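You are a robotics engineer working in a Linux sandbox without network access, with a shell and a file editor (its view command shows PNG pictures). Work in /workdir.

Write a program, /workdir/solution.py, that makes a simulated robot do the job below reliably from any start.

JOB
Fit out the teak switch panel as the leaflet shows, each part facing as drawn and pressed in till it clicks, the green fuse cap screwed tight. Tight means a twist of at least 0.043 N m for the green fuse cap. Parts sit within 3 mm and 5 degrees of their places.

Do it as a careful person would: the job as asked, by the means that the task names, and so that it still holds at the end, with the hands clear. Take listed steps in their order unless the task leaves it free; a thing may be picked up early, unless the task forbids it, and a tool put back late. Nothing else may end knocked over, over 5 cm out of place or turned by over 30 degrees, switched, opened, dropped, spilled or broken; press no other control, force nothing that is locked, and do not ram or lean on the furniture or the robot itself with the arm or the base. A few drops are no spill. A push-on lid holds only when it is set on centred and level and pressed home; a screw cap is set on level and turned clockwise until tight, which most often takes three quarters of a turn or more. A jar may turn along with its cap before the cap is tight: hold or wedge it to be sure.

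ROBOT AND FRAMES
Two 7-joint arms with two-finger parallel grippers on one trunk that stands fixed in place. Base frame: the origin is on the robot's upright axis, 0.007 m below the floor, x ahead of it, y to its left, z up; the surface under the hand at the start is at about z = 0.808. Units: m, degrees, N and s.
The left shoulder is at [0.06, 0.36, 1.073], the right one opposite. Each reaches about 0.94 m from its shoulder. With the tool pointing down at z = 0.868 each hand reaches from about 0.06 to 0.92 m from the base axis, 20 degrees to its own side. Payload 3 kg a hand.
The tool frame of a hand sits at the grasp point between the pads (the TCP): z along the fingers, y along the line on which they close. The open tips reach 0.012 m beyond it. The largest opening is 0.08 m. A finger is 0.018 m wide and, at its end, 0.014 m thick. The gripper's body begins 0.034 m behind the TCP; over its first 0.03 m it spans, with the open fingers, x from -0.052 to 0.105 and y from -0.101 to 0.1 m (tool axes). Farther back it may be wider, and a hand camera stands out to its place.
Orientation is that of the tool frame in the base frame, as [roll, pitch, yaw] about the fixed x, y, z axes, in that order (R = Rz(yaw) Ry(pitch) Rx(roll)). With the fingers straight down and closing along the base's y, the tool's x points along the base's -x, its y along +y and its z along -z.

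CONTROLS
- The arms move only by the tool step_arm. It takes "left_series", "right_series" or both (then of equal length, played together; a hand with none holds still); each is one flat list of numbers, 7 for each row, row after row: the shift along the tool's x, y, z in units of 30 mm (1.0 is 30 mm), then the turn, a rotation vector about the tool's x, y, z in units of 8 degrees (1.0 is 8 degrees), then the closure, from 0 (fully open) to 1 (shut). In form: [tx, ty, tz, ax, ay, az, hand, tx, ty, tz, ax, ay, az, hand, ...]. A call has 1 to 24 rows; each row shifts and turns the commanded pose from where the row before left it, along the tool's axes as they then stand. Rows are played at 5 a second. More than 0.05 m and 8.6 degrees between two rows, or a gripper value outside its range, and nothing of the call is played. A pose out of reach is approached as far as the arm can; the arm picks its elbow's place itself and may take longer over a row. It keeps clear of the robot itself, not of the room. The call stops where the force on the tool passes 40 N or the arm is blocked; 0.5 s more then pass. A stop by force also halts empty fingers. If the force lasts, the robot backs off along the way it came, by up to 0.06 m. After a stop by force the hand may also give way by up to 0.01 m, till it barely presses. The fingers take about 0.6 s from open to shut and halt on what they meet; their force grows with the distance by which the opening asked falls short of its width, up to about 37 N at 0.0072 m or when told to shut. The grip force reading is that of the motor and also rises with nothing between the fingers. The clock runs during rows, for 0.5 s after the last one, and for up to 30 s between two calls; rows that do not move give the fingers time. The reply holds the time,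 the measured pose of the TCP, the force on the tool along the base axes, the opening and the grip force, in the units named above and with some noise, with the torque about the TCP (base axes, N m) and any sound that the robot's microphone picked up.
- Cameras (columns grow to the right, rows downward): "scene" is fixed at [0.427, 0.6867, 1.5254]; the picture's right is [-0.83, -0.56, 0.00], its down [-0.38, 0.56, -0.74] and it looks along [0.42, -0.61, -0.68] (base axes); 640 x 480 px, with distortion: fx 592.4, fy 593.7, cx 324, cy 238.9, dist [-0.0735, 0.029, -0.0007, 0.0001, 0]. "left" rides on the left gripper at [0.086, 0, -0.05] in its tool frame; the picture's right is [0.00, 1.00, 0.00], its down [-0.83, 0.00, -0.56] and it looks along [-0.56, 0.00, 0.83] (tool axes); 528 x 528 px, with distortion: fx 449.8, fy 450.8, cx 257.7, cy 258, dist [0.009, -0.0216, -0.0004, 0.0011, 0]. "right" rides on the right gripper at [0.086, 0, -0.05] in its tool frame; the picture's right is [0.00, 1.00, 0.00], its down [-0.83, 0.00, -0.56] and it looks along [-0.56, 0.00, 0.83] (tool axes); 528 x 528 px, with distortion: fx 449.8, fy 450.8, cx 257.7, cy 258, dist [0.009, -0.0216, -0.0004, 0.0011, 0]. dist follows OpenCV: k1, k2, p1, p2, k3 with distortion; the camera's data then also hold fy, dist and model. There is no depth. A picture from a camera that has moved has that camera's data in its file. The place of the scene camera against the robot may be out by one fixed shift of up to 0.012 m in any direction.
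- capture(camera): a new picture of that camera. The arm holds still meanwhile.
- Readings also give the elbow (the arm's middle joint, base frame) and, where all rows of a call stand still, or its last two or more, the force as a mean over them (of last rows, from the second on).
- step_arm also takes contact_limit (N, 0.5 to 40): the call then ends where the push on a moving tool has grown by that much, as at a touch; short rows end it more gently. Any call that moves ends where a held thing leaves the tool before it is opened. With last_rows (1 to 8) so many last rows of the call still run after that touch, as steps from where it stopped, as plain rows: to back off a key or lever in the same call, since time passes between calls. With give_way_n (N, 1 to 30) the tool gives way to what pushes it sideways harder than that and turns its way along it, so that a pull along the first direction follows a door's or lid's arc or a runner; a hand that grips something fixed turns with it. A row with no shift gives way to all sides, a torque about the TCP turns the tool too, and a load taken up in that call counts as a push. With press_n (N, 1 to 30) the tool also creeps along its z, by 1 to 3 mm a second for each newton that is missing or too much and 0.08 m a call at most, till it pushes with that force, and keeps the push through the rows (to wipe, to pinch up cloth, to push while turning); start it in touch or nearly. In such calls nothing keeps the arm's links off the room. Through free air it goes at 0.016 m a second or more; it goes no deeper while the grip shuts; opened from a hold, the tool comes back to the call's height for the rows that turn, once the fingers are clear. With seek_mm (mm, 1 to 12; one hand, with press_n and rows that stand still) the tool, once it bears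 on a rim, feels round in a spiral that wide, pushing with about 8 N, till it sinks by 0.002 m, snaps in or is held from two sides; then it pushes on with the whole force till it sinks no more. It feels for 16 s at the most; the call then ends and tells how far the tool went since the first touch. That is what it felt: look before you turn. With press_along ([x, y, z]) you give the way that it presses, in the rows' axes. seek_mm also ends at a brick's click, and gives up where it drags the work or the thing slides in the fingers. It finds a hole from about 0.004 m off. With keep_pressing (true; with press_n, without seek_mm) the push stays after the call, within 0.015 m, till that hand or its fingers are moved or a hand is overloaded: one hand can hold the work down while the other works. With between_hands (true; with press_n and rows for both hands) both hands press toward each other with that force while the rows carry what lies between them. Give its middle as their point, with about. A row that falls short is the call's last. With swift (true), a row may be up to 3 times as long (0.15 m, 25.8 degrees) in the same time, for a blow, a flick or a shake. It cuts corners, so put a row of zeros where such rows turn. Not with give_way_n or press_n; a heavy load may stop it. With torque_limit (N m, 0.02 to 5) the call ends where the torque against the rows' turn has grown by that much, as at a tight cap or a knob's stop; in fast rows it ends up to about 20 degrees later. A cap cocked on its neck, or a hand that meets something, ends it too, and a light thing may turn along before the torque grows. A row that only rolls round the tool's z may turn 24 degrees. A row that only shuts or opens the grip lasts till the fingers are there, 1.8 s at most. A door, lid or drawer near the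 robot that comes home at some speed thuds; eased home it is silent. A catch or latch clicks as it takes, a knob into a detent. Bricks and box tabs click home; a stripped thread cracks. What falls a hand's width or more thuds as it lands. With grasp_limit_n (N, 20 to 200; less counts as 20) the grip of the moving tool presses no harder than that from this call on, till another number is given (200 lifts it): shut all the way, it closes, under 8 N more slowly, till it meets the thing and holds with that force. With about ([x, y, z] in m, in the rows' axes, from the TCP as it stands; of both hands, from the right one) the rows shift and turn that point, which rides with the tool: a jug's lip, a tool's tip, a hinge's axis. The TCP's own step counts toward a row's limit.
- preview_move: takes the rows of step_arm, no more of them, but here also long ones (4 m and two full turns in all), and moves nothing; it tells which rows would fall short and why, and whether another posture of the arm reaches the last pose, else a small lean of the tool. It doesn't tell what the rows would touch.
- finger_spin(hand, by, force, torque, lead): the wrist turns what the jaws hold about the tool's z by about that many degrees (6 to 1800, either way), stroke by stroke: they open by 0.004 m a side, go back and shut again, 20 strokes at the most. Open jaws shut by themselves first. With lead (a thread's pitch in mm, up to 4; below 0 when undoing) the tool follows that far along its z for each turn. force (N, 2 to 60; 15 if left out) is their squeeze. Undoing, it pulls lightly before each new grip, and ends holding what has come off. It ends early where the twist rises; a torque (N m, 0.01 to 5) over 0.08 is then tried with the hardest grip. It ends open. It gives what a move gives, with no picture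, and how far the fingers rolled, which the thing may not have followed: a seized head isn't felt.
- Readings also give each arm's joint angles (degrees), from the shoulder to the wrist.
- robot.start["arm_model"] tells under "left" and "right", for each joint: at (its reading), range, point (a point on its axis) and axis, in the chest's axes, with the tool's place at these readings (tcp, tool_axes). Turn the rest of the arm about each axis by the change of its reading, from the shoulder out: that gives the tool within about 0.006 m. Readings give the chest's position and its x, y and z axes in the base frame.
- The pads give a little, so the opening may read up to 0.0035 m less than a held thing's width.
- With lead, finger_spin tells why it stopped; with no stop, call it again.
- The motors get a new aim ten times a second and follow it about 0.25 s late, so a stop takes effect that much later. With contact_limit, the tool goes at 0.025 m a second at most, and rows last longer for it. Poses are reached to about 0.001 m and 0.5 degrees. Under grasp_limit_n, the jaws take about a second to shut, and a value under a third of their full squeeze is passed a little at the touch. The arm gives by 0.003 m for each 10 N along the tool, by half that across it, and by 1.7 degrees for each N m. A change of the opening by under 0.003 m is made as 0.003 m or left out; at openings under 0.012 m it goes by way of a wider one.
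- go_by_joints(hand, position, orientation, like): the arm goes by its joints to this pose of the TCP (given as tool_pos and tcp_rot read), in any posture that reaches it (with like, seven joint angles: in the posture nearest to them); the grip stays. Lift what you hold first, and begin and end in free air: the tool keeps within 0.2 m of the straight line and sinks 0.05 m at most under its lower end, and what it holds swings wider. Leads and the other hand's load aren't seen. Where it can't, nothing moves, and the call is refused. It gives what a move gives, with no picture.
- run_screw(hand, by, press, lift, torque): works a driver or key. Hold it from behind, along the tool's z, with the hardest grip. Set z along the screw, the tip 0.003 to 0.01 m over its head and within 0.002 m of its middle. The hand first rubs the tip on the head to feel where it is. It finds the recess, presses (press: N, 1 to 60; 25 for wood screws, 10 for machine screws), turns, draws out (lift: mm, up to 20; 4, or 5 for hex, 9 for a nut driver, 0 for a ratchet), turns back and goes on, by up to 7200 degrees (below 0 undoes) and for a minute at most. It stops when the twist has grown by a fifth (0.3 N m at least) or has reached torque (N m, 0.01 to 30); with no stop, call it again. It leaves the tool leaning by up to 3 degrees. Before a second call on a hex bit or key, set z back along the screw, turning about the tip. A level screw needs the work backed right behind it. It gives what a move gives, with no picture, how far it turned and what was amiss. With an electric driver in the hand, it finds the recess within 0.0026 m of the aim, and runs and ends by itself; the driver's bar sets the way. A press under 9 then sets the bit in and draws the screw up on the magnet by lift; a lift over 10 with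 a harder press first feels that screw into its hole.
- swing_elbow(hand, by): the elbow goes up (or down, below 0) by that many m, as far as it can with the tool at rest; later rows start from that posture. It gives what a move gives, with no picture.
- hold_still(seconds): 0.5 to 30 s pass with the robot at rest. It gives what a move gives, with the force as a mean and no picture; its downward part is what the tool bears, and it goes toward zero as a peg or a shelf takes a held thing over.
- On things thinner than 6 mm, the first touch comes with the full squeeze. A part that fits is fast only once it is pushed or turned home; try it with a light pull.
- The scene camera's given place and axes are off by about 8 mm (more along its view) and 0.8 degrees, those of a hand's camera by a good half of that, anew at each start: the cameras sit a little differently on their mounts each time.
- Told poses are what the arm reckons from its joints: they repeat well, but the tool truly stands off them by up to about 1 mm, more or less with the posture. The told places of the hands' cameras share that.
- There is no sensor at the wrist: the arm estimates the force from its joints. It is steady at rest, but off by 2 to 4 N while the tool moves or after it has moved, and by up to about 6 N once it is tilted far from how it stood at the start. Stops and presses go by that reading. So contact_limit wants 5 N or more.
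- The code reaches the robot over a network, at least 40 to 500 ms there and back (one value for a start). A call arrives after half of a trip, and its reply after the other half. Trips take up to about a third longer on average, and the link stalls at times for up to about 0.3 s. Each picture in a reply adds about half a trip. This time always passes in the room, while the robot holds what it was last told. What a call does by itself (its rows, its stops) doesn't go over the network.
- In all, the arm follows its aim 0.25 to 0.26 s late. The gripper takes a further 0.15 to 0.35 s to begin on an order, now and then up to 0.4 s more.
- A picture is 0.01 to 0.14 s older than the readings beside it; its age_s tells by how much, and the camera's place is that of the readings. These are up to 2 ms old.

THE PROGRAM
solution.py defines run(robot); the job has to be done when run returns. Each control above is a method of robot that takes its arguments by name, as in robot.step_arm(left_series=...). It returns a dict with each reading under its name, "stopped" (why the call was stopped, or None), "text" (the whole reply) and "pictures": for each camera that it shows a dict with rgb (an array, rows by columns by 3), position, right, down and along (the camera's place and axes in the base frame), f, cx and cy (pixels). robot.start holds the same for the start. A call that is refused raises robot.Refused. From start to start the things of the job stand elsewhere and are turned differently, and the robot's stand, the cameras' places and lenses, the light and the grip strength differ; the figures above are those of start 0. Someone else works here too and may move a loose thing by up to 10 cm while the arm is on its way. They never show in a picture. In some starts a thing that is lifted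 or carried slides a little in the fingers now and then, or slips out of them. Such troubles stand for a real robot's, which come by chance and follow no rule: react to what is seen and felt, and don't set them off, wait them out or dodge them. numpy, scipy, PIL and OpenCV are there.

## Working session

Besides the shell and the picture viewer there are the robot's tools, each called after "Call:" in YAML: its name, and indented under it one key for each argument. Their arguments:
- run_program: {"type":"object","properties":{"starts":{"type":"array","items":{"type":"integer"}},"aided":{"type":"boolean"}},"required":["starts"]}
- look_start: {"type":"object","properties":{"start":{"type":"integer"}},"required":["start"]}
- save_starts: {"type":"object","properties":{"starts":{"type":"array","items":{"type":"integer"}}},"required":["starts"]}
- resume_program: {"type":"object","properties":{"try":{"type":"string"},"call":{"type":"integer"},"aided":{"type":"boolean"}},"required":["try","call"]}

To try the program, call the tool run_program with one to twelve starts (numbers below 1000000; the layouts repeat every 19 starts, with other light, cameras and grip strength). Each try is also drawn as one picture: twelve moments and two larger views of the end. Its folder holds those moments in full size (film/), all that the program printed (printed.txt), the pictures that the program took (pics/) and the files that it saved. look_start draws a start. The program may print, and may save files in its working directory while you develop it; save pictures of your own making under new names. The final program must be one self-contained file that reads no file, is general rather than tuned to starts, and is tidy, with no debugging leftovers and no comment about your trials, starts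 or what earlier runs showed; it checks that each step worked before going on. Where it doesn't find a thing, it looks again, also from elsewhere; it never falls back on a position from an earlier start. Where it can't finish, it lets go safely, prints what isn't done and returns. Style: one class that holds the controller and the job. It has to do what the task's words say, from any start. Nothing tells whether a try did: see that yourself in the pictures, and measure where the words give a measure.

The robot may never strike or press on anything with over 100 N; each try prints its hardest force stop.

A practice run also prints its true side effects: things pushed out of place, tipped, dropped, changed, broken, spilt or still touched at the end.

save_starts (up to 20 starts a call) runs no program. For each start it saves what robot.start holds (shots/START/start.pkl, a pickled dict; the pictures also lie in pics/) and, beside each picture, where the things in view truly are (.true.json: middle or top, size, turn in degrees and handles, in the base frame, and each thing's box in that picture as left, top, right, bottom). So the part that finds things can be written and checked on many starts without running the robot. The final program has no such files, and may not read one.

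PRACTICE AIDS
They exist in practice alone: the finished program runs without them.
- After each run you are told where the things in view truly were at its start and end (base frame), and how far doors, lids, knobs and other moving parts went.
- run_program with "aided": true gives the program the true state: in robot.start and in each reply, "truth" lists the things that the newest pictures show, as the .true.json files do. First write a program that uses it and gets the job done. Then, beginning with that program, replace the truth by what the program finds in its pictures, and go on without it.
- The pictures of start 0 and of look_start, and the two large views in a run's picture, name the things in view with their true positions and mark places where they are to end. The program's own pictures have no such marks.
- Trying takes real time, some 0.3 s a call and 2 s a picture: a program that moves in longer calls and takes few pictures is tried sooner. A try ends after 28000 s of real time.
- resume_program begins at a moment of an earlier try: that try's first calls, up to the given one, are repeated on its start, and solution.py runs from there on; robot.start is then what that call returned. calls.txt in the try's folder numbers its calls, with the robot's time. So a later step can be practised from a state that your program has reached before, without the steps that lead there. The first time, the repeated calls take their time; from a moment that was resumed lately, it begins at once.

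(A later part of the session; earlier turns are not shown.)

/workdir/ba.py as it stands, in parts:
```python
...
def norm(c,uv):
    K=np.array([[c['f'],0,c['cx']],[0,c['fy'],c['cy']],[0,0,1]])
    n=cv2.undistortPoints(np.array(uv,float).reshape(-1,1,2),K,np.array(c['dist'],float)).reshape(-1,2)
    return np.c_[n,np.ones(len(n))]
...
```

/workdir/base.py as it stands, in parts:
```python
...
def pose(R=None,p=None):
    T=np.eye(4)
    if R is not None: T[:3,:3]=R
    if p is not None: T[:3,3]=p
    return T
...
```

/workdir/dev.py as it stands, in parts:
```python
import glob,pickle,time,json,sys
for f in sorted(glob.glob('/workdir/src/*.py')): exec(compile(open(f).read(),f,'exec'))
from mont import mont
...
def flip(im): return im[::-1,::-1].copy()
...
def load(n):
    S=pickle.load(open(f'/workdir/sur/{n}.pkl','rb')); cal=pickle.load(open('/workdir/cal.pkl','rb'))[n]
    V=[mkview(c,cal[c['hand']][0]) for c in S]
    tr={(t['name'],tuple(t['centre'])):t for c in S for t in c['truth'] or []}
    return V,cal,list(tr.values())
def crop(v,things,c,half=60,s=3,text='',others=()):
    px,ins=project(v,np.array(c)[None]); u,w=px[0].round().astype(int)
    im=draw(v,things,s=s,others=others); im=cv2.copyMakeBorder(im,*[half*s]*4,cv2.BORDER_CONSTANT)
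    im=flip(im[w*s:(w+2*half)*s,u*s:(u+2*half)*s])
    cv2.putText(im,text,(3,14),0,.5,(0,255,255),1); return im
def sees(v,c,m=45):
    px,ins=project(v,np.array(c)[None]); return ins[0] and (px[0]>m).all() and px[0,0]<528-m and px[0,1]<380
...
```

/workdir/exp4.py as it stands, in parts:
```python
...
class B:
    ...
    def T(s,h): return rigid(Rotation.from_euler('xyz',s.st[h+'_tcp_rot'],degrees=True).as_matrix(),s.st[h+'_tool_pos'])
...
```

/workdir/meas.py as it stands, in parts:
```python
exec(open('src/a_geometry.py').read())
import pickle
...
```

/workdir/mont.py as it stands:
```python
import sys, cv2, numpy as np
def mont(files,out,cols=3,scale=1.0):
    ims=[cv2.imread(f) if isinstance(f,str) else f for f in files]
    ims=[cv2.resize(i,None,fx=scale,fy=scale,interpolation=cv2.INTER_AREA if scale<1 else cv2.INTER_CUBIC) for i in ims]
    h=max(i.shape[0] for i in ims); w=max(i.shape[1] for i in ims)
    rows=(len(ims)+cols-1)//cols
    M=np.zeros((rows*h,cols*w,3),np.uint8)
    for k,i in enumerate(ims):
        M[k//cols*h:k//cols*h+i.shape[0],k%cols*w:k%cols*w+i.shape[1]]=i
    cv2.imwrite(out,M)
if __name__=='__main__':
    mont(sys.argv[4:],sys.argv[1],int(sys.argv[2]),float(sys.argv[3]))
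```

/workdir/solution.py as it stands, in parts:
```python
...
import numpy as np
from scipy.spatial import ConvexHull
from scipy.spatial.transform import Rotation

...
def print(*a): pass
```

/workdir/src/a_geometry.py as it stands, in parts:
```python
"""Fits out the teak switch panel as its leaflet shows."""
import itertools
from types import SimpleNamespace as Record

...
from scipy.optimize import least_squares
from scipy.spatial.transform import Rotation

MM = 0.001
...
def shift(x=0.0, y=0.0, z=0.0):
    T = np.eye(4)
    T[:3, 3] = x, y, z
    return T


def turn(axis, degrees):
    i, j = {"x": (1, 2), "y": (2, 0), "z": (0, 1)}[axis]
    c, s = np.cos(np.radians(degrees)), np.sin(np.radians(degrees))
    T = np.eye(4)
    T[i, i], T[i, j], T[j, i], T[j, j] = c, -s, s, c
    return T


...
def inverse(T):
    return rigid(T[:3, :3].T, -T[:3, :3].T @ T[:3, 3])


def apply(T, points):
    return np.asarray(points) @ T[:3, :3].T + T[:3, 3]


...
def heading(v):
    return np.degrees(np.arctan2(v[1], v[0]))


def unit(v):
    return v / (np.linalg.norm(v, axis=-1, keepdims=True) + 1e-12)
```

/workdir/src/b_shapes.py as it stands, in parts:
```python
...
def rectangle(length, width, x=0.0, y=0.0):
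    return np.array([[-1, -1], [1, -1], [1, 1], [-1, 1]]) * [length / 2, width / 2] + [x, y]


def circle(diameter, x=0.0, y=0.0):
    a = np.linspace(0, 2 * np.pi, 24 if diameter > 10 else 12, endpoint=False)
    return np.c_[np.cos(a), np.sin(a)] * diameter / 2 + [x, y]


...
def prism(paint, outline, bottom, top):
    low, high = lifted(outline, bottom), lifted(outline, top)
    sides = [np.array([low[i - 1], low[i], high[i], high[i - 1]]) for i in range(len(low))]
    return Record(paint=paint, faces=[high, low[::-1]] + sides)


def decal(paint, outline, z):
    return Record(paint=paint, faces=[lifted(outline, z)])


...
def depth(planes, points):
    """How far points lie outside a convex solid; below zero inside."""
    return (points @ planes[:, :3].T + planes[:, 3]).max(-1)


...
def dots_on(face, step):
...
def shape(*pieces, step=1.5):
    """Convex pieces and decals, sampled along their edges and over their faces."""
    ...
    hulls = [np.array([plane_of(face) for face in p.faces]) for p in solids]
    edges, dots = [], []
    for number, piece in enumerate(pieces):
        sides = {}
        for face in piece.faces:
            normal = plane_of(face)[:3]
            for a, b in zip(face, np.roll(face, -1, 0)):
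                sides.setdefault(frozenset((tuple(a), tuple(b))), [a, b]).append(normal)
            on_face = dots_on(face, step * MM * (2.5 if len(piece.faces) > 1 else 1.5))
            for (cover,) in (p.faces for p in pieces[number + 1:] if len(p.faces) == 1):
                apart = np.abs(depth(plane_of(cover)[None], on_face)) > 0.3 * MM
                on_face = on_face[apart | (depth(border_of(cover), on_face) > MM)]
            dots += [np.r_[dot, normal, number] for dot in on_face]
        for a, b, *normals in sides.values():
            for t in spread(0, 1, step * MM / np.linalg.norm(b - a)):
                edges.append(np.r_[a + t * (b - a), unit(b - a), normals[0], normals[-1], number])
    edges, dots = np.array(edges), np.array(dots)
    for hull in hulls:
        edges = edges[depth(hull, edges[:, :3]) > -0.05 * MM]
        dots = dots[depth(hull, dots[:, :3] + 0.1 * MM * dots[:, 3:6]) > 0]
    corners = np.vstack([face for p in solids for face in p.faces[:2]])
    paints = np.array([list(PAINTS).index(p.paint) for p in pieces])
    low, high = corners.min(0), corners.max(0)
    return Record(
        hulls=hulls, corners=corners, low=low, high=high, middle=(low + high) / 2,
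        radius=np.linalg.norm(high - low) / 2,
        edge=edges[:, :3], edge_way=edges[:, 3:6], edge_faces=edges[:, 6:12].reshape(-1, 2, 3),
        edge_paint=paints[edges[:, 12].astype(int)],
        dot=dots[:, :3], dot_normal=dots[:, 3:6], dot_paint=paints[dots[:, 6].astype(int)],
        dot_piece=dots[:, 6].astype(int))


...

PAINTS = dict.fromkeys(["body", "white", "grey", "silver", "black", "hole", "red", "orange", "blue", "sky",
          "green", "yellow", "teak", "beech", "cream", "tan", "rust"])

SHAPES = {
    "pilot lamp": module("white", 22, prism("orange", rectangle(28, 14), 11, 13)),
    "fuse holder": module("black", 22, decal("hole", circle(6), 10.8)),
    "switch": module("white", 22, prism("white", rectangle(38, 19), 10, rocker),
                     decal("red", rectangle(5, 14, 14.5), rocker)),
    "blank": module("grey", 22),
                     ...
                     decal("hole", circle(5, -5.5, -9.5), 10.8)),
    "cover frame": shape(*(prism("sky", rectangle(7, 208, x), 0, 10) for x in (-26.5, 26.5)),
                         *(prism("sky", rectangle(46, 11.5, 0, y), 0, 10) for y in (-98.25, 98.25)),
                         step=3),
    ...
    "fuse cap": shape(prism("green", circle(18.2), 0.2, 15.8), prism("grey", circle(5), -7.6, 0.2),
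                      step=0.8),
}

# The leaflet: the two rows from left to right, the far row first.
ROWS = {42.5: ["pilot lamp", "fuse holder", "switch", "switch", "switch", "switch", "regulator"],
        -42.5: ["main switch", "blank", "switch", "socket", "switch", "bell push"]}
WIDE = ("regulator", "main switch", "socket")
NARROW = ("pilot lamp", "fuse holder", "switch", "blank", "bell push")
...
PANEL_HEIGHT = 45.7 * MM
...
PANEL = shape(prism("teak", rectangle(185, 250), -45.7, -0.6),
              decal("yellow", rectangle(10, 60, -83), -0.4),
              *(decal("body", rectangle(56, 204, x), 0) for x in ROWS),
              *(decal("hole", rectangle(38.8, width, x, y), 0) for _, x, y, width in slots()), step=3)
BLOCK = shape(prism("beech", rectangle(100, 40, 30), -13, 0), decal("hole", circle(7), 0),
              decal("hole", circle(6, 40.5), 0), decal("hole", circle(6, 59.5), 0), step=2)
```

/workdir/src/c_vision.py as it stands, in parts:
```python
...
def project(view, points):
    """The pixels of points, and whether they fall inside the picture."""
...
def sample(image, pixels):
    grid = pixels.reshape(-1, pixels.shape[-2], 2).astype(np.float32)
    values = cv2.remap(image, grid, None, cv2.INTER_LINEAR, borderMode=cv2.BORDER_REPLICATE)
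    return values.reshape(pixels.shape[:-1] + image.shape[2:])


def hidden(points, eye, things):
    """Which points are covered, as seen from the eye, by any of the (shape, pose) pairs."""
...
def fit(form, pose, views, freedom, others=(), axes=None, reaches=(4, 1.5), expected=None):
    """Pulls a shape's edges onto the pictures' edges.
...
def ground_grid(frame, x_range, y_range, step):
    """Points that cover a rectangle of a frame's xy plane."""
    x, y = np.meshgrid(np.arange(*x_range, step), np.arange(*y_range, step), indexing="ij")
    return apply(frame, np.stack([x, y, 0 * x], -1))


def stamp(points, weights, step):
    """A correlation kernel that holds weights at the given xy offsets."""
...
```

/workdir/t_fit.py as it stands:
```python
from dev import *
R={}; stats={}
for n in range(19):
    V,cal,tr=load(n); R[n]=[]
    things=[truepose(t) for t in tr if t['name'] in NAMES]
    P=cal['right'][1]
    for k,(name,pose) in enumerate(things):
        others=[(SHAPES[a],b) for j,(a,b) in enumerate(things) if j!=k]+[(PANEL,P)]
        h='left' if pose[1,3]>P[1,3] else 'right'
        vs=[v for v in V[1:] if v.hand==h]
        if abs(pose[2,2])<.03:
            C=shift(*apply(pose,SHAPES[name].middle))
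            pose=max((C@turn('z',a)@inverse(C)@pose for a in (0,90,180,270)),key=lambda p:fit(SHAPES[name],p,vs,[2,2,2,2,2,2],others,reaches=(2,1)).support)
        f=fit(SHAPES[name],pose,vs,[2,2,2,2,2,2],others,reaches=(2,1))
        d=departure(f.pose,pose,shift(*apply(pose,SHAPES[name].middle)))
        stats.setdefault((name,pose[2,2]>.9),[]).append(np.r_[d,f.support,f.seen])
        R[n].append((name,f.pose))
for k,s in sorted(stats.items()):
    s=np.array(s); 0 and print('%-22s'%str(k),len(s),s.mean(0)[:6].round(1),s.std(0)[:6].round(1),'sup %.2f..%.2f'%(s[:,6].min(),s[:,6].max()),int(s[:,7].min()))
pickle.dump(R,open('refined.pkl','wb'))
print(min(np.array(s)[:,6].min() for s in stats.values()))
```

View /workdir/v/a.png

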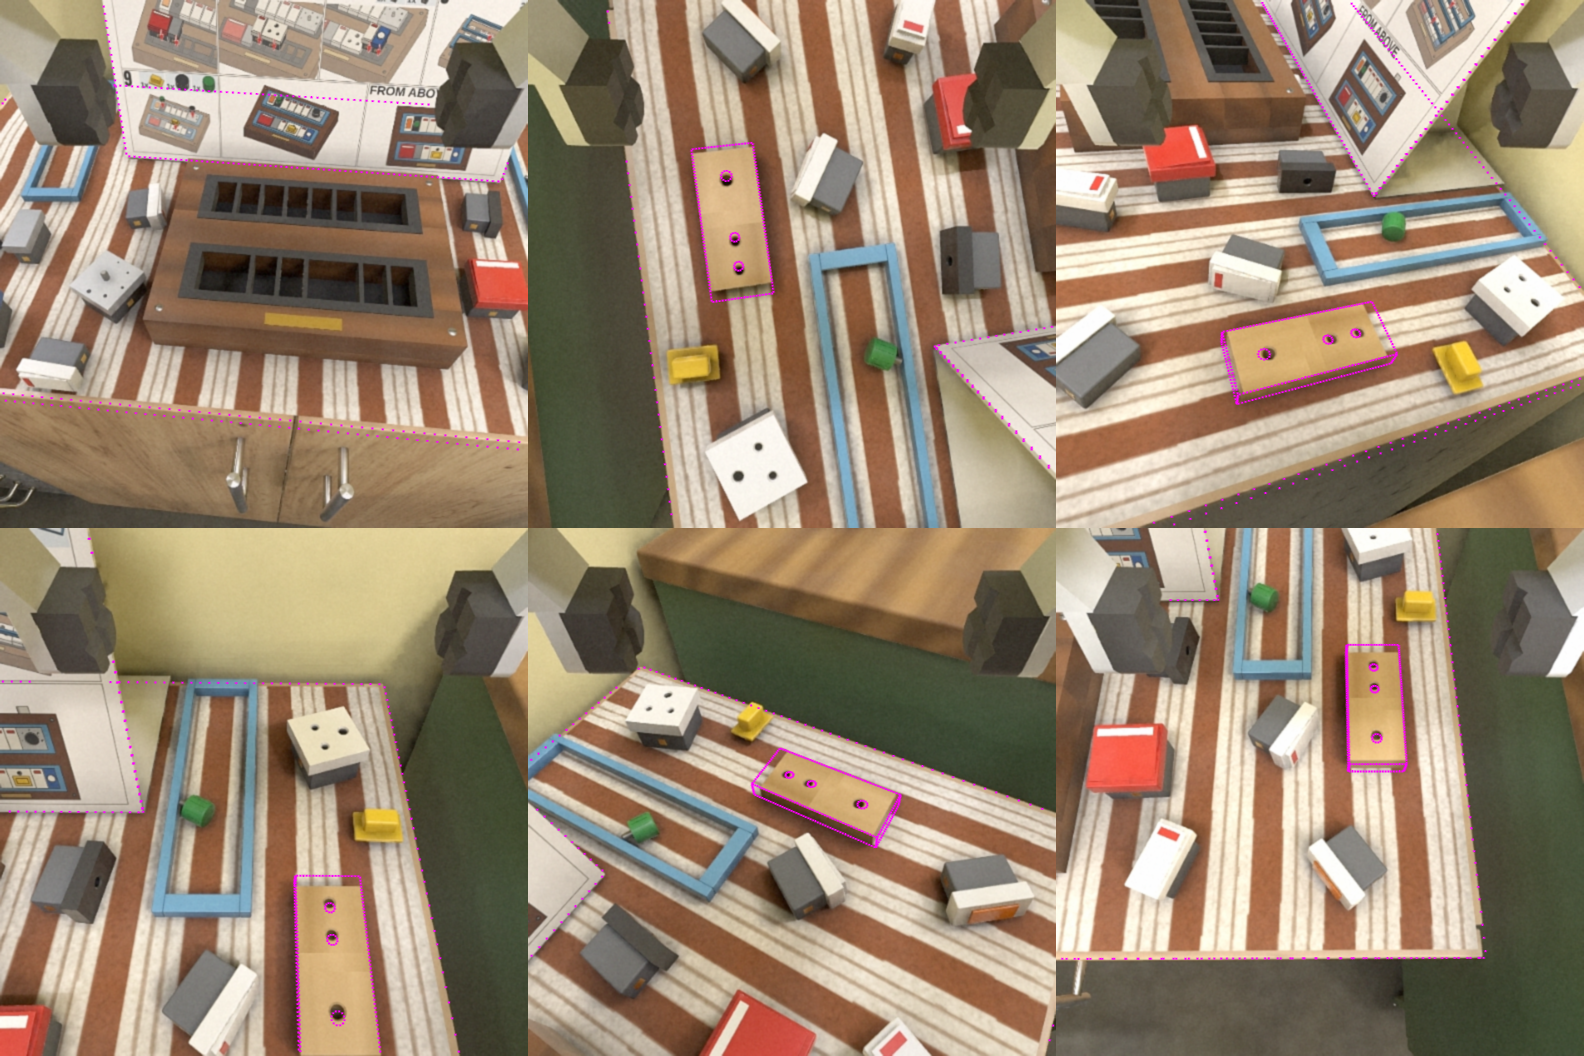

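```bash
cd /workdir && cat >> dev.py <<'E'
def ray(v,u,w):
    d=cv2.undistortPoints(np.array([[[u,w]]],float),np.array([[v.fx,0,v.cx],[0,v.fy,v.cy],[0,0,1]]),np.array(v.dist,float))[0,0]
    return v.pose[:3,:3]@np.r_[d,1]
def tune(make,dims,cases,steps=(1,.5,.25),freedom=(2,2,2,1,1,2)):
    dims=list(dims)
    def sc(d,keep=False):
        f=make(*d); r=[fit(f,c[0],c[1],list(freedom),c[2],reaches=(1.2,)) for c in cases]
        if keep:
            for c,x in zip(cases,r): c[0]=x.pose
        return np.mean([x.support for x in r])
    for st in steps:
        best=sc(dims,True)
        for i in range(len(dims)):
            for sg in (1,-1):
                while 1:
                    d=list(dims); d[i]+=sg*st; s=sc(d)
                    if s<=best: break
                    best,dims=s,d
        print(np.round(dims,2),round(best,3))
    return dims
E
python - <<'E'
from dev import *
V,cal,tr=load(12); P=cal['right'][1]@shift(z=-PANEL_HEIGHT); Q=inverse(P)
def yz(v,u,w):
    e=apply(Q,v.pose[:3,3]); d=Q[:3,:3]@ray(v,527-u,527-w); return e,d
(e1,d1),(e2,d2)=yz(V[9],112,25),yz(V[7],440,487)
t=np.linalg.solve(np.c_[d1[1:],-d2[1:]],(e2-e1)[1:]); print('cabinet corner',e1+t[0]*d1)
R=pickle.load(open('refined.pkl','rb'))
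cb=[];cf=[];cg=[]
for n,g in ((12,(.101,-.383,0)),(9,(.16,-.335,30)),(17,(.158,-.34,90)),(1,(.16,-.343,80))):
    V,cal,tr=load(n); P=cal['right'][1]@shift(z=-PANEL_HEIGHT)
    cb.append([fit(BLOCK,P@shift(0,-.335,.014),V[6:11],[1,1,1,0,0,1],reaches=(1,)).pose,V[6:11],[]])
    cf.append([[p for a,p in R[n] if a=='cover frame' and p[1,3]<0][0],V[6:11],[]])
    G=SHAPES['socket guard']
    f=max((fit(G,P@shift(g[0]+dx,g[1]+dy,.008)@turn('z',a),V[6:11],[5,5,2,0,0,10],reaches=(3,1.5)) for a in range(0,180,15) for dx in (-.003,.003) for dy in (-.003,.003)),key=lambda f:f.support)
    print(n,(inverse(P)@f.pose)[:3,3],f.support); cg.append([f.pose,V[6:11],[]])
tune(lambda a,b,w,h,d,e,x:shape(prism("beech",rectangle(b-a,w,(a+b)/2),-h,0),decal("hole",circle(d),0),decal("hole",circle(e,x-9.5),0),decal("hole",circle(e,x+9.5),0),step=2),[-18,74,40,13,7,6,50],cb)
print([(inverse(load(n)[1]['right'][1])@c[0])[:3,3]+[0,0,PANEL_HEIGHT] for n,c in zip((12,9),cb)])
tune(lambda L,W,l,w,h:shape(*(prism("sky",rectangle((W-w)/2,L,x*(W+w)/4),0,h) for x in (-1,1)),*(prism("sky",rectangle(w,(L-l)/2,0,y*(L+l)/4),0,h) for y in (-1,1)),step=3),[208,60,185,46,10],cf)
mk=lambda a,b,t,c,d,h:shape(prism("yellow",rectangle(a,b),0,t),prism("yellow",rectangle(c,d),t,h),*(prism("yellow",circle(4.2,0,y),-8,0) for y in (-9.5,9.5)),step=1)
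d=tune(mk,[22,32,3,11.5,21.5,15.6],cg,freedom=(2,2,2,3,3,2))
print([(inverse(load(n)[1]['right'][1])@c[0])[2]+[0,0,0,PANEL_HEIGHT] for n,c in zip((12,9,17,1),cg)])
I=[crop(v,[(mk(*d),c[0])],c[0][:3,3],40,4) for c in cg[:3] for v in c[1] if sees(v,c[0][:3,3])]
mont(I[:10],'v/a.png',5)
E
```

```text
cabinet corner [ 0.271 -0.444  0.091]
12 [ 0.099 -0.386  0.007] 0.23904800416443125
9 [ 0.162 -0.34   0.006] 0.24834750618698306
17 [ 0.154 -0.342  0.008] 0.3825499877484429
1 [ 0.154 -0.343  0.007] 0.6285496703839654
[-17  71  40  14   7   6  50] 0.611
[-19.5  70.5  40.   13.5   7.5   6.   50. ] 0.726
[-19.75  70.5   40.25  13.25   7.5    6.    50.  ] 0.738
[array([ 0.002, -0.335,  0.014]), array([ 0.005, -0.335,  0.014])]
[208  60 185  47   9] 0.702
[208.   59.5 185.   46.5   9.5] 0.725
[207.75  59.75 185.    46.5    9.25] 0.728
[22.  32.   2.  11.5 21.5 13.6] 0.402
[22.  31.5  1.  11.  21.5 13.6] 0.413
[22.   31.75  0.75 11.25 21.25 13.6 ] 0.42
[array([0.03 , 0.015, 0.999, 0.008]), array([ 0.005, -0.039,  0.999,  0.008]), array([ 0.016, -0.003,  1.   ,  0.009]), array([ 0.007, -0.006,  1.   ,  0.009])]
```

View /workdir/v/a.png

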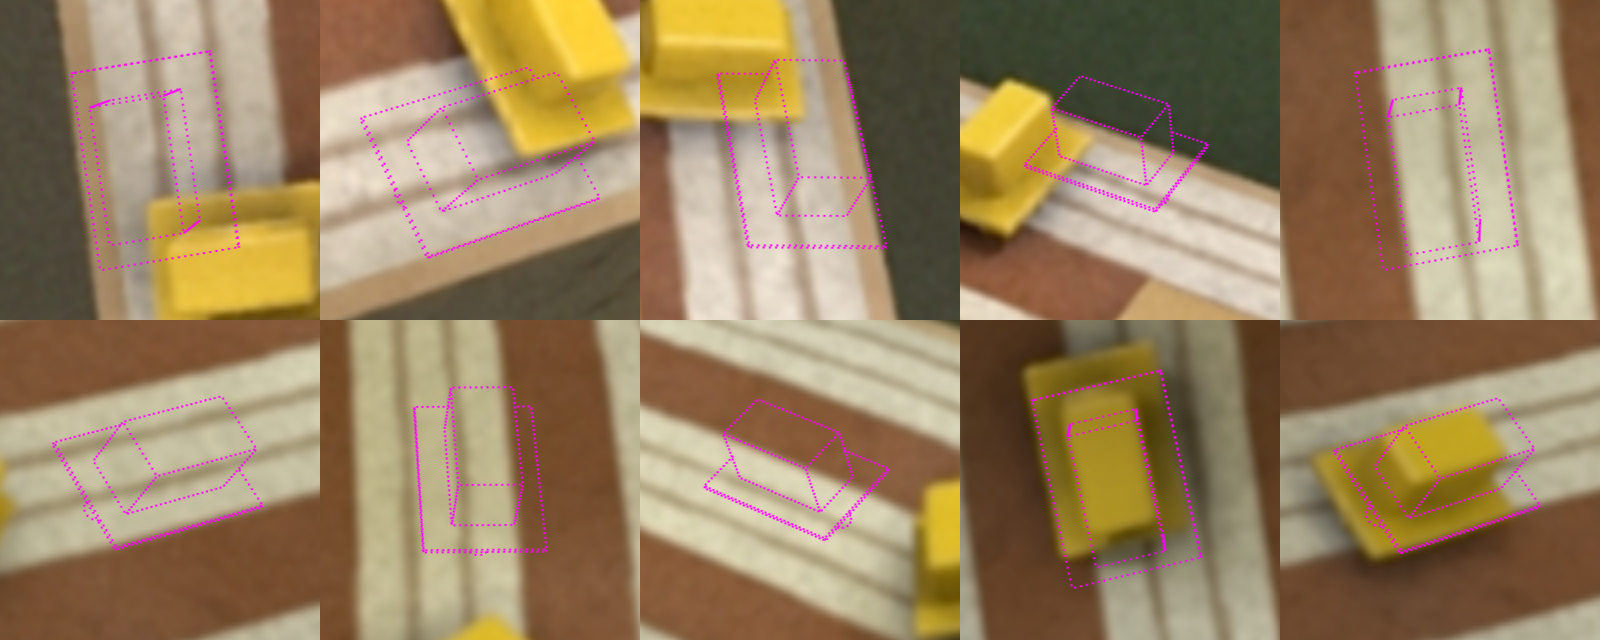

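```bash
cd /workdir
python - <<'E'
import pickle,numpy as np
np.set_printoptions(precision=2,suppress=True)
c=pickle.load(open('/workdir/col.pkl','rb'))['cloth']; f=np.c_[c.mean(1),c[:,0]-c[:,1],c[:,2]-c[:,1]]
K=7; rng=np.random.default_rng(0)
mu=np.array([[0,0,0],[-.3,0,0],[-.25,.07,-.08],[-.55,.25,-.2],[-.8,.42,-.3],[-1.2,.4,-.3],[-1,0,0]],float); sd=np.tile([.15,.05,.05],(K,1)); w=np.ones(K)/K
for it in range(100):
    p=w*np.exp(-.5*(((f[:,None]-mu)/sd)**2).sum(2))/sd.prod(1)+1e-12; p/=p.sum(1,keepdims=True)+.05
    w=p.mean(0); mu=(p.T@f)/p.sum(0)[:,None]; sd=np.sqrt((p.T@f**2)/p.sum(0)[:,None]-mu**2)
print(np.c_[w,mu,sd])
E
```

```text
[[ 0.19  0.04 -0.01  0.01  0.09  0.01  0.01]
 [ 0.14 -0.11  0.01 -0.02  0.11  0.02  0.02]
 [ 0.12 -0.35  0.05 -0.05  0.19  0.03  0.03]
 [ 0.13 -0.69  0.2  -0.22  0.37  0.08  0.13]
 [ 0.16 -0.96  0.4  -0.26  0.18  0.03  0.03]
 [ 0.15 -1.03  0.44 -0.33  0.2   0.02  0.04]
 [ 0.07 -0.19 -0.02  0.04  0.32  0.02  0.03]]
```

```bash
cd /workdir && python - <<'E'
s=open('src/b_shapes.py').read()
a=s.index('PAINTS = dict'); b=s.index('SHAPES = {')
s=s[:a]+'''# Lightness, redness and blueness of an upward face, as logarithms against the cream of the table
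# cloth, and then the spread of each.
PAINTS = {
    "white": (0.25, -0.05, 0.06, 0.12, 0.025, 0.045),
    "silver": (0.02, -0.06, 0.08, 0.12, 0.025, 0.04),
    "grey": (-0.18, -0.06, 0.08, 0.14, 0.025, 0.045),
    "body": (-0.6, -0.06, 0.09, 0.17, 0.025, 0.045),
    "black": (-1.0, -0.045, 0.05, 0.2, 0.035, 0.07),
    "hole": (-1.3, 0.0, -0.03, 0.7, 0.1, 0.12),
    "red": (-0.6, 0.95, -0.12, 0.25, 0.25, 0.12),
    "orange": (-0.55, 0.55, -0.8, 0.25, 0.15, 0.35),
    "yellow": (-0.3, 0.13, -1.1, 0.3, 0.08, 0.35),
    "green": (-0.8, -0.65, -0.5, 0.25, 0.2, 0.17),
    "sky": (-0.28, -0.45, 0.3, 0.17, 0.12, 0.08),
    "blue": (-0.55, -0.4, 0.52, 0.17, 0.12, 0.09),
    "beech": (-0.3, 0.17, -0.43, 0.17, 0.04, 0.1),
    "teak": (-0.9, 0.25, -0.25, 0.3, 0.08, 0.12),
}
PAINT_TONES = np.array(list(PAINTS.values()))
SIDE_SHADE = np.array([-0.6, 0.07, -0.1, 0.13, 0.05, 0.04])
CLOTH_TONES = np.array([(0.04, -0.01, 0.01, 0.1, 0.015, 0.02), (-0.11, 0.01, -0.02, 0.12, 0.02, 0.025),
                        (-0.35, 0.05, -0.05, 0.2, 0.035, 0.04), (-0.7, 0.2, -0.2, 0.4, 0.09, 0.1),
                        (-1.0, 0.42, -0.3, 0.25, 0.04, 0.06), (-0.4, -0.01, 0.01, 0.5, 0.04, 0.06)])

'''+s[b:]
s=s.replace('''BLOCK = shape(prism("beech", rectangle(100, 40, 30), -13, 0), decal("hole", circle(7), 0),
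              decal("hole", circle(6, 40.5), 0), decal("hole", circle(6, 59.5), 0), step=2)
''','''LEAFLET = shape(prism("white", rectangle(297, 420, 148.5), -1, 0), step=6)
TABLE = shape(prism("beech", rectangle(420, 800), -20, -1), step=8)
''')
s=s.replace('''                      step=0.8),
}''','''                      step=0.8),
    "block": shape(prism("beech", rectangle(90, 40, 25), -13.7, 0), decal("hole", circle(7.3), 0),
                   decal("hole", circle(6, 40.5), 0), decal("hole", circle(6, 59.5), 0), step=2),
}
TURNS_ALIKE = {name: 2 for name in SHAPES} | {"knob": 24, "fuse cap": 24} | dict.fromkeys(
    ("switch", "regulator", "main switch", "socket", "block"), 1)''')
s=s.replace('rectangle(7, 208, x), 0, 10) for x in (-26.5, 26.5)','rectangle(6.8, 208, x), 0, 9.8) for x in (-26.6, 26.6)').replace('rectangle(46, 11.5, 0, y), 0, 10)','rectangle(46.4, 11.5, 0, y), 0, 9.8)')
s=s.replace('''            on_face = dots_on(face, step * MM * (2.5 if len(piece.faces) > 1 else 1.5))
''','''            pitch = step * (2.5 if len(piece.faces) > 1 else 1.5)
            on_face = dots_on(face, pitch * MM)
''').replace("np.r_[dot, normal, number] for","np.r_[dot, normal, number, pitch ** 2] for").replace("dot_piece=dots[:, 6].astype(int))","dot_area=dots[:, 7])")
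s+='''
@functools.cache
def rests(name):
    """The poses in which a part can rest on a level top, the upright one first."""
    form = SHAPES[name]
    planes = ConvexHull(form.corners - form.dot.mean(0)).equations
    downs, heights = planes[:, :3], -planes[:, 3]
    stable = downs[depth(planes, downs * heights[:, None]) < 1e-8]
    poses = []
    for down in stable[np.argsort(stable[:, 2])]:
        if all((pose @ alike)[2, :3] @ down > -0.99 for pose in poses for alike in symmetries(name)):
            pose = turn("y", 180 - np.degrees(np.arccos(down[2]))) @ turn("z", -heading(down.round(6)))
            x, y, _ = apply(pose, form.middle)
            poses.append(shift(-x, -y, -apply(pose, form.corners)[:, 2].min()) @ pose)
    return poses


def symmetries(name):
    return [turn("z", a) for a in np.arange(TURNS_ALIKE[name]) * 360 / TURNS_ALIKE[name]]


'''
open('src/b_shapes.py','w').write(s)
s=open('src/a_geometry.py').read()
s=s.replace("import itertools\n","import functools\nimport itertools\n").replace("from scipy.spatial.transform","from scipy.spatial import ConvexHull\nfrom scipy.spatial.transform")
open('src/a_geometry.py','w').write(s)
s=open('dev.py').read()
s=s.replace("for f in sorted(glob.glob('/workdir/src/*.py')): exec(compile(open(f).read(),f,'exec'))","_src=''.join(open(f).read() for f in sorted(glob.glob('/workdir/src/*.py'))); open('/tmp/all.py','w').write(_src); exec(compile(_src,'/tmp/all.py','exec'))")
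open('dev.py','w').write(s)
E
python - <<'E'
from dev import *
for n in SHAPES: print(n,len(SHAPES[n].dot),len(SHAPES[n].edge),[tuple(p[2,:3].round(2).tolist()) for p in rests(n)])
E
```

```text
pilot lamp 460 532 [(0.0, 0.0, 1.0), (0.99, -0.0, 0.16), (-0.0, -1.0, 0.09), (-0.0, 0.45, -0.89), (-0.0, 0.0, -1.0)]
fuse holder 438 416 [(0.0, 0.0, 1.0), (-0.99, 0.0, 0.16), (-0.0, -1.0, 0.09), (-0.0, 0.0, -1.0)]
switch 453 520 [(0.0, 0.0, 1.0), (-0.99, 0.0, 0.16), (0.99, -0.0, 0.16), (-0.0, -1.0, 0.09), (-0.0, 1.0, 0.09), (0.08, -0.0, -1.0)]
blank 442 416 [(0.0, 0.0, 1.0), (-0.99, 0.0, 0.16), (-0.0, -1.0, 0.09), (-0.0, 0.0, -1.0)]
bell push 466 512 [(0.0, 0.0, 1.0), (-0.99, 0.0, 0.16), (-0.0, -1.0, 0.09), (-0.0, 0.0, -1.0)]
regulator 719 692 [(0.0, 0.0, 1.0), (-0.99, 0.0, 0.16), (0.99, -0.0, 0.16), (-0.0, -1.0, 0.09), (-0.0, 1.0, 0.09), (0.41, 0.0, -0.91), (-0.0, 0.41, -0.91), (-0.41, 0.0, -0.91), (-0.0, -0.41, -0.91), (-0.21, -0.21, -0.96), (-0.21, 0.21, -0.96), (0.21, 0.21, -0.96), (0.21, -0.21, -0.96), (-0.0, 0.0, -1.0)]
main switch 719 700 [(0.0, 0.0, 1.0), (-0.99, 0.0, 0.16), (0.99, -0.0, 0.16), (-0.0, 1.0, 0.09), (-0.0, -1.0, 0.09), (0.08, -0.0, -1.0)]
socket 688 536 [(0.0, 0.0, 1.0), (-0.99, 0.0, 0.16), (0.99, -0.0, 0.16), (-0.0, 1.0, 0.09), (-0.0, -1.0, 0.09), (-0.0, 0.0, -1.0)]
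cover frame 292 768 [(0.0, 0.0, 1.0), (-0.0, -1.0, 0.0), (1.0, 0.0, 0.0), (-0.0, 0.0, -1.0)]
socket guard 496 656 [(0.0, 0.0, 1.0), (-0.67, 0.0, 0.74), (-0.0, 0.88, 0.48), (-0.92, 0.0, -0.38), (-0.0, 0.92, -0.38), (-0.0, 0.0, -1.0)]
knob 304 504 [(0.0, 0.0, 1.0), (-0.99, 0.13, 0.0), (0.0, 0.0, -1.0)]
fuse cap 377 792 [(0.0, 0.0, 1.0), (0.73, 0.2, 0.65), (-0.61, 0.79, 0.0), (0.0, 0.0, -1.0)]
block 444 324 [(0.0, 0.0, 1.0), (-0.0, -1.0, 0.0), (1.0, 0.0, 0.0), (-1.0, 0.0, 0.0), (-0.0, 1.0, 0.0), (-0.0, 0.0, -1.0)]
```

```bash
cd /workdir && cat > src/c_vision2.py <<'E'
def density(tones, model):
    gap = (tones - model[..., :3]) / model[..., 3:]
    return np.exp(-0.5 * (gap * gap).sum(-1)) / model[..., 3:].prod(-1)


def add_tones(view, white):
    view.tones = np.log((view.rgb + 4) / (white + 4)) @ [[1 / 3, 1, 0], [1 / 3, -1, -1], [1 / 3, 0, 1]]
    view.tones = view.tones.astype(np.float32)


def commonness(tones):
    """How usual colours are on the bare table cloth."""
    return density(tones[..., None, :], CLOTH_TONES).mean(-1) + 2


def evidence(tones, model, usual):
    """How much colours speak for a paint and against the cloth, from -1 to 1."""
    return np.tanh(np.log(density(tones, model) / usual + 0.05) / 2.5)


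def colour_match(form, pose, views, others=()):
    """The colour evidence for a shape at a pose, summed over its area in sight, and that area."""
    points, normals = apply(pose, form.dot), form.dot_normal @ pose[:3, :3].T
    models = PAINT_TONES[form.dot_paint] + np.outer(1 - normals[:, 2].clip(0), SIDE_SHADE)
    total = sight = 0.0
    for view in views:
        eye = view.pose[:3, 3]
        pixels, inside = project(view, points)
        slant = (unit(eye - points) * normals).sum(1)
        index = np.flatnonzero(inside & (slant > 0.15))
        index = index[~hidden(points[index], eye, [(form, pose), *view.fingers, *others])]
        if len(index):
            tones, area = sample(view.tones, pixels[index]), (form.dot_area * slant)[index]
            shadows = np.outer([-0.1, 0, 0.12, 0.25], [1, 0, 0])[:, None]
            sums = evidence(tones + shadows, models[index], commonness(tones)) @ area
            total += (sums - np.array([0.02, 0, 0.02, 0.06]) * area.sum()).max()
            sight += area.sum()
    return total, sight


def propose(kinds, views, grid, step, others):
    """Places on a grid where the colours suggest a part: (score, name, pose) for each kind of rest."""
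    @functools.cache
    def layer(level):
        points = (grid + [0, 0, level * 4 * MM]).reshape(-1, 3)
        sights = []
        for view in views:
            pixels, inside = project(view, points)
            inside[inside] = ~hidden(points[inside], view.pose[:3, 3], [*view.fingers, *others])
            tones = sample(view.tones, pixels.reshape(len(grid), -1, 2)).reshape(-1, 3)[inside]
            sights.append((inside, tones, commonness(tones)))
        return sights

    @functools.cache
    def plan(paint, level):
        total, count = np.zeros((2, grid.size // 3), np.float32)
        for inside, tones, usual in layer(level):
            total[inside] += evidence(tones, PAINT_TONES[paint] + 0.1 * SIDE_SHADE, usual)
            count += inside
        return (total / (count + 0.3)).reshape(len(grid), -1)

    for name, rest in kinds:
        form = SHAPES[name]
        dots = apply(rest, form.dot)
        on_top = (form.dot_normal @ rest[2, :3] > 0.6) & ~hidden(dots, [0, 0, 5], [(form, rest)])
        dots, weights = dots[on_top], form.dot_area[on_top] / form.dot_area[on_top].sum()
        keys = np.c_[form.dot_paint[on_top], np.round(dots[:, 2] / (4 * MM))].astype(int)
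        groups = {tuple(key): (keys == key).all(1) for key in np.unique(keys, axis=0)}
        span = 360 / TURNS_ALIKE[name] if abs(rest[2, 2]) > 0.999 else 360
        yaws = np.arange(0, span, min(15, np.degrees(2 * step / form.radius)))
        scores = np.array([sum(
            cv2.filter2D(plan(*key), -1, stamp(apply(turn("z", yaw), dots[group]), weights[group], step),
                         borderType=cv2.BORDER_CONSTANT) for key, group in groups.items()) for yaw in yaws])
        best = scores.max(0)
        peaks = np.argwhere((best > 0.2) & (best >= cv2.dilate(best, np.ones((9, 9)))))
        for i, j in peaks:
            yaw = yaws[scores[:, i, j].argmax()] + heading(grid[1, 0] - grid[0, 0])
            yield best[i, j], name, shift(*grid[i, j]) @ turn("z", yaw) @ rest


E
cat >> dev.py <<'E'
def room(P):
    G=P@shift(z=-PANEL_HEIGHT)
    return G,[(PANEL,P),(LEAFLET,G@shift(.132,0,.005)@turn('y',-70))]
def tone(v,G,fixed):
    g=ground_grid(G,(-.135,.26),(-.385,.385),.005).reshape(-1,3)
    px,ins=project(v,g); ins[ins]=~hidden(g[ins]+[0,0,.001],v.pose[:3,3],fixed+v.fingers)
    col=sample(v.rgb,px[ins]); lum=col.mean(1)
    lo,hi=np.percentile(lum,[72,92]); add_tones(v,np.median(col[(lum>lo)&(lum<hi)],0))
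E
cat > t_det.py <<'E'
from dev import *
R=pickle.load(open('refined.pkl','rb'))
for n in map(int,sys.argv[1:]):
    V,cal,tr=load(n); G,fixed=room(cal['right'][1]); t=time.time()
    for v in V: tone(v,G,fixed)
    kinds=[(k,r) for k in SHAPES for r in rests(k) if r[2,2]>.99 or (k in NARROW and abs(r[2,1])>.9) or (k=='fuse cap' and abs(r[2,2])<.1)]
    grid=ground_grid(G,(-.17,.3),(-.42,.42),.003)
    C=sorted(propose(kinds,V,grid,.003,fixed),key=lambda c:-c[0]); print(n,len(C),time.time()-t)
    mid=lambda k,p:apply(p,SHAPES[k].middle)
    o=[]
    for name,pose in R[n]:
        c=[(s,np.linalg.norm(mid(k,p)-mid(k,pose))*1000,np.degrees(np.arccos(min(1,p[:3,2]@pose[:3,2])))) for s,k,p in C if k==name]
        c=[x for x in c if x[1]<10]
        o.append('%s %.2f %.1f %.0f'%(name[:6],*c[0]) if c else name+' MISSING')
    print(' | '.join(o))
    print('   far:',[(k[:6],round(float(s),2),(apply(inverse(G),mid(k,p))[:2]*1000).round().astype(int).tolist()) for s,k,p in C if min(np.linalg.norm(mid(k,p)-mid(a,b)) for a,b in R[n])>.03][:7])
E
python t_det.py 0 1 16
```

```text
0 76 4.845439910888672
pilot  0.34 1.7 0 | fuse h 0.65 2.3 1 | switch 0.57 1.5 0 | switch 0.60 0.6 5 | switch 0.42 1.7 4 | switch 0.59 1.4 2 | regula 0.78 1.5 1 | main s 0.63 1.6 0 | blank 0.77 2.4 4 | switch 0.64 2.8 4 | socket 0.65 0.7 0 | switch 0.72 2.8 2 | bell p 0.59 1.1 6 | cover  0.84 1.1 0 | cover  0.75 1.3 0 | fuse c 0.45 4.0 10
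   far: [('blank', 0.81, [-74, 408]), ('block', 0.74, [28, -336]), ('blank', 0.53, [-74, 408]), ('knob', 0.49, [82, 333]), ('knob', 0.47, [241, 162]), ('knob', 0.45, [250, 186]), ('fuse h', 0.42, [-80, 414])]
1 86 4.693614959716797
pilot  0.64 2.2 4 | fuse h 0.67 1.1 2 | switch 0.73 1.1 4 | switch 0.69 1.1 3 | switch 0.41 1.5 1 | switch 0.44 1.6 2 | regula 0.72 1.3 0 | main s 0.72 1.1 0 | blank 0.75 1.2 4 | switch 0.63 0.8 2 | socket 0.65 0.6 0 | switch 0.72 1.0 5 | bell p 0.61 1.4 6 | cover  0.86 1.6 0 | cover  0.76 0.8 0 | fuse c 0.40 9.6 178
   far: [('blank', 0.8, [-77, 405]), ('block', 0.73, [28, -336]), ('socket', 0.67, [151, -342]), ('switch', 0.66, [-71, 408]), ('knob', 0.65, [241, 144]), ('fuse h', 0.56, [217, 165]), ('knob', 0.55, [-29, 162])]
16 76 4.59072732925415
pilot  0.35 1.7 1 | fuse h 0.71 1.2 0 | switch 0.42 2.3 2 | switch 0.32 2.3 3 | switch 0.50 1.4 2 | switch 0.47 2.0 0 | regula 0.74 1.5 0 | main s 0.65 1.8 0 | blank 0.71 1.3 5 | switch 0.64 4.0 8 | socket 0.80 1.2 0 | switch 0.58 1.7 1 | bell p 0.66 1.8 5 | cover  0.74 1.6 0 | cover  0.84 1.2 0 | fuse c 0.38 4.0 7
   far: [('blank', 0.83, [-65, 402]), ('block', 0.8, [28, -336]), ('knob', 0.62, [247, 159]), ('switch', 0.59, [-68, 408]), ('switch', 0.59, [-83, 408]), ('switch', 0.58, [-110, 408]), ('regula', 0.57, [-65, 405])]
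```

```bash
cd /workdir && python - <<'E'
from dev import *
I=[]; Y=[]
for n in (1,16,0):
    V,cal,tr=load(n); G,fixed=room(cal['right'][1])
    for i in ((8,18) if n!=0 else (10,20)):
        v=V[i]; tone(v,G,fixed); u=commonness(v.tones)
        e=lambda p:evidence(v.tones,np.array(PAINTS[p])+.1*SIDE_SHADE,u)
        I+=[flip(v.rgb[...,::-1].astype(np.uint8)),flip((np.stack([e('body'),e('grey'),e('white')],-1).clip(0,1)*255).astype(np.uint8))]
for n in range(0,19,2):
    V,cal,tr=load(n); G,fixed=room(cal['right'][1])
    for v in V[8:11]:
        tone(v,G,fixed); t=v.tones.reshape(-1,3); t=t[(t[:,2]<-.8)&(t[:,1]<.3)&(t[:,1]>-.1)]
        if len(t)>200: Y.append(np.percentile(t,[15,50,85],axis=0).T.ravel())
print(np.array(Y)[::2].round(2))
mont(I,'v/a.png',4,.8)
E
```

```text
[[-1.34 -0.95 -0.65  0.13  0.16  0.19 -1.85 -1.48 -0.99]
 [-1.1  -0.87 -0.49  0.14  0.18  0.22 -1.77 -1.48 -0.99]
 [-1.   -0.63 -0.41  0.16  0.17  0.22 -1.47 -1.29 -1.02]
 [-1.16 -0.73 -0.53  0.16  0.18  0.21 -1.62 -1.4  -0.97]
 [-1.08 -0.73 -0.45  0.15  0.17  0.21 -1.59 -1.37 -1.  ]
 [-0.76 -0.51 -0.36  0.15  0.16  0.19 -1.31 -1.18 -0.95]
 [-1.09 -0.78 -0.57  0.15  0.16  0.19 -1.62 -1.39 -0.97]
 [-0.89 -0.62 -0.38  0.13  0.15  0.19 -1.46 -1.33 -0.95]
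 [-0.99 -0.77 -0.46  0.14  0.17  0.21 -1.41 -1.3  -0.96]
 [-1.39 -0.79 -0.46  0.14  0.17  0.23 -1.8  -1.54 -1.06]
 [-0.77 -0.33 -0.13  0.13  0.14  0.19 -1.05 -0.88 -0.84]
 [-0.83 -0.56 -0.34  0.15  0.16  0.18 -1.09 -1.   -0.88]
 [-0.91 -0.49 -0.36  0.14  0.15  0.19 -1.31 -1.13 -0.94]]
```

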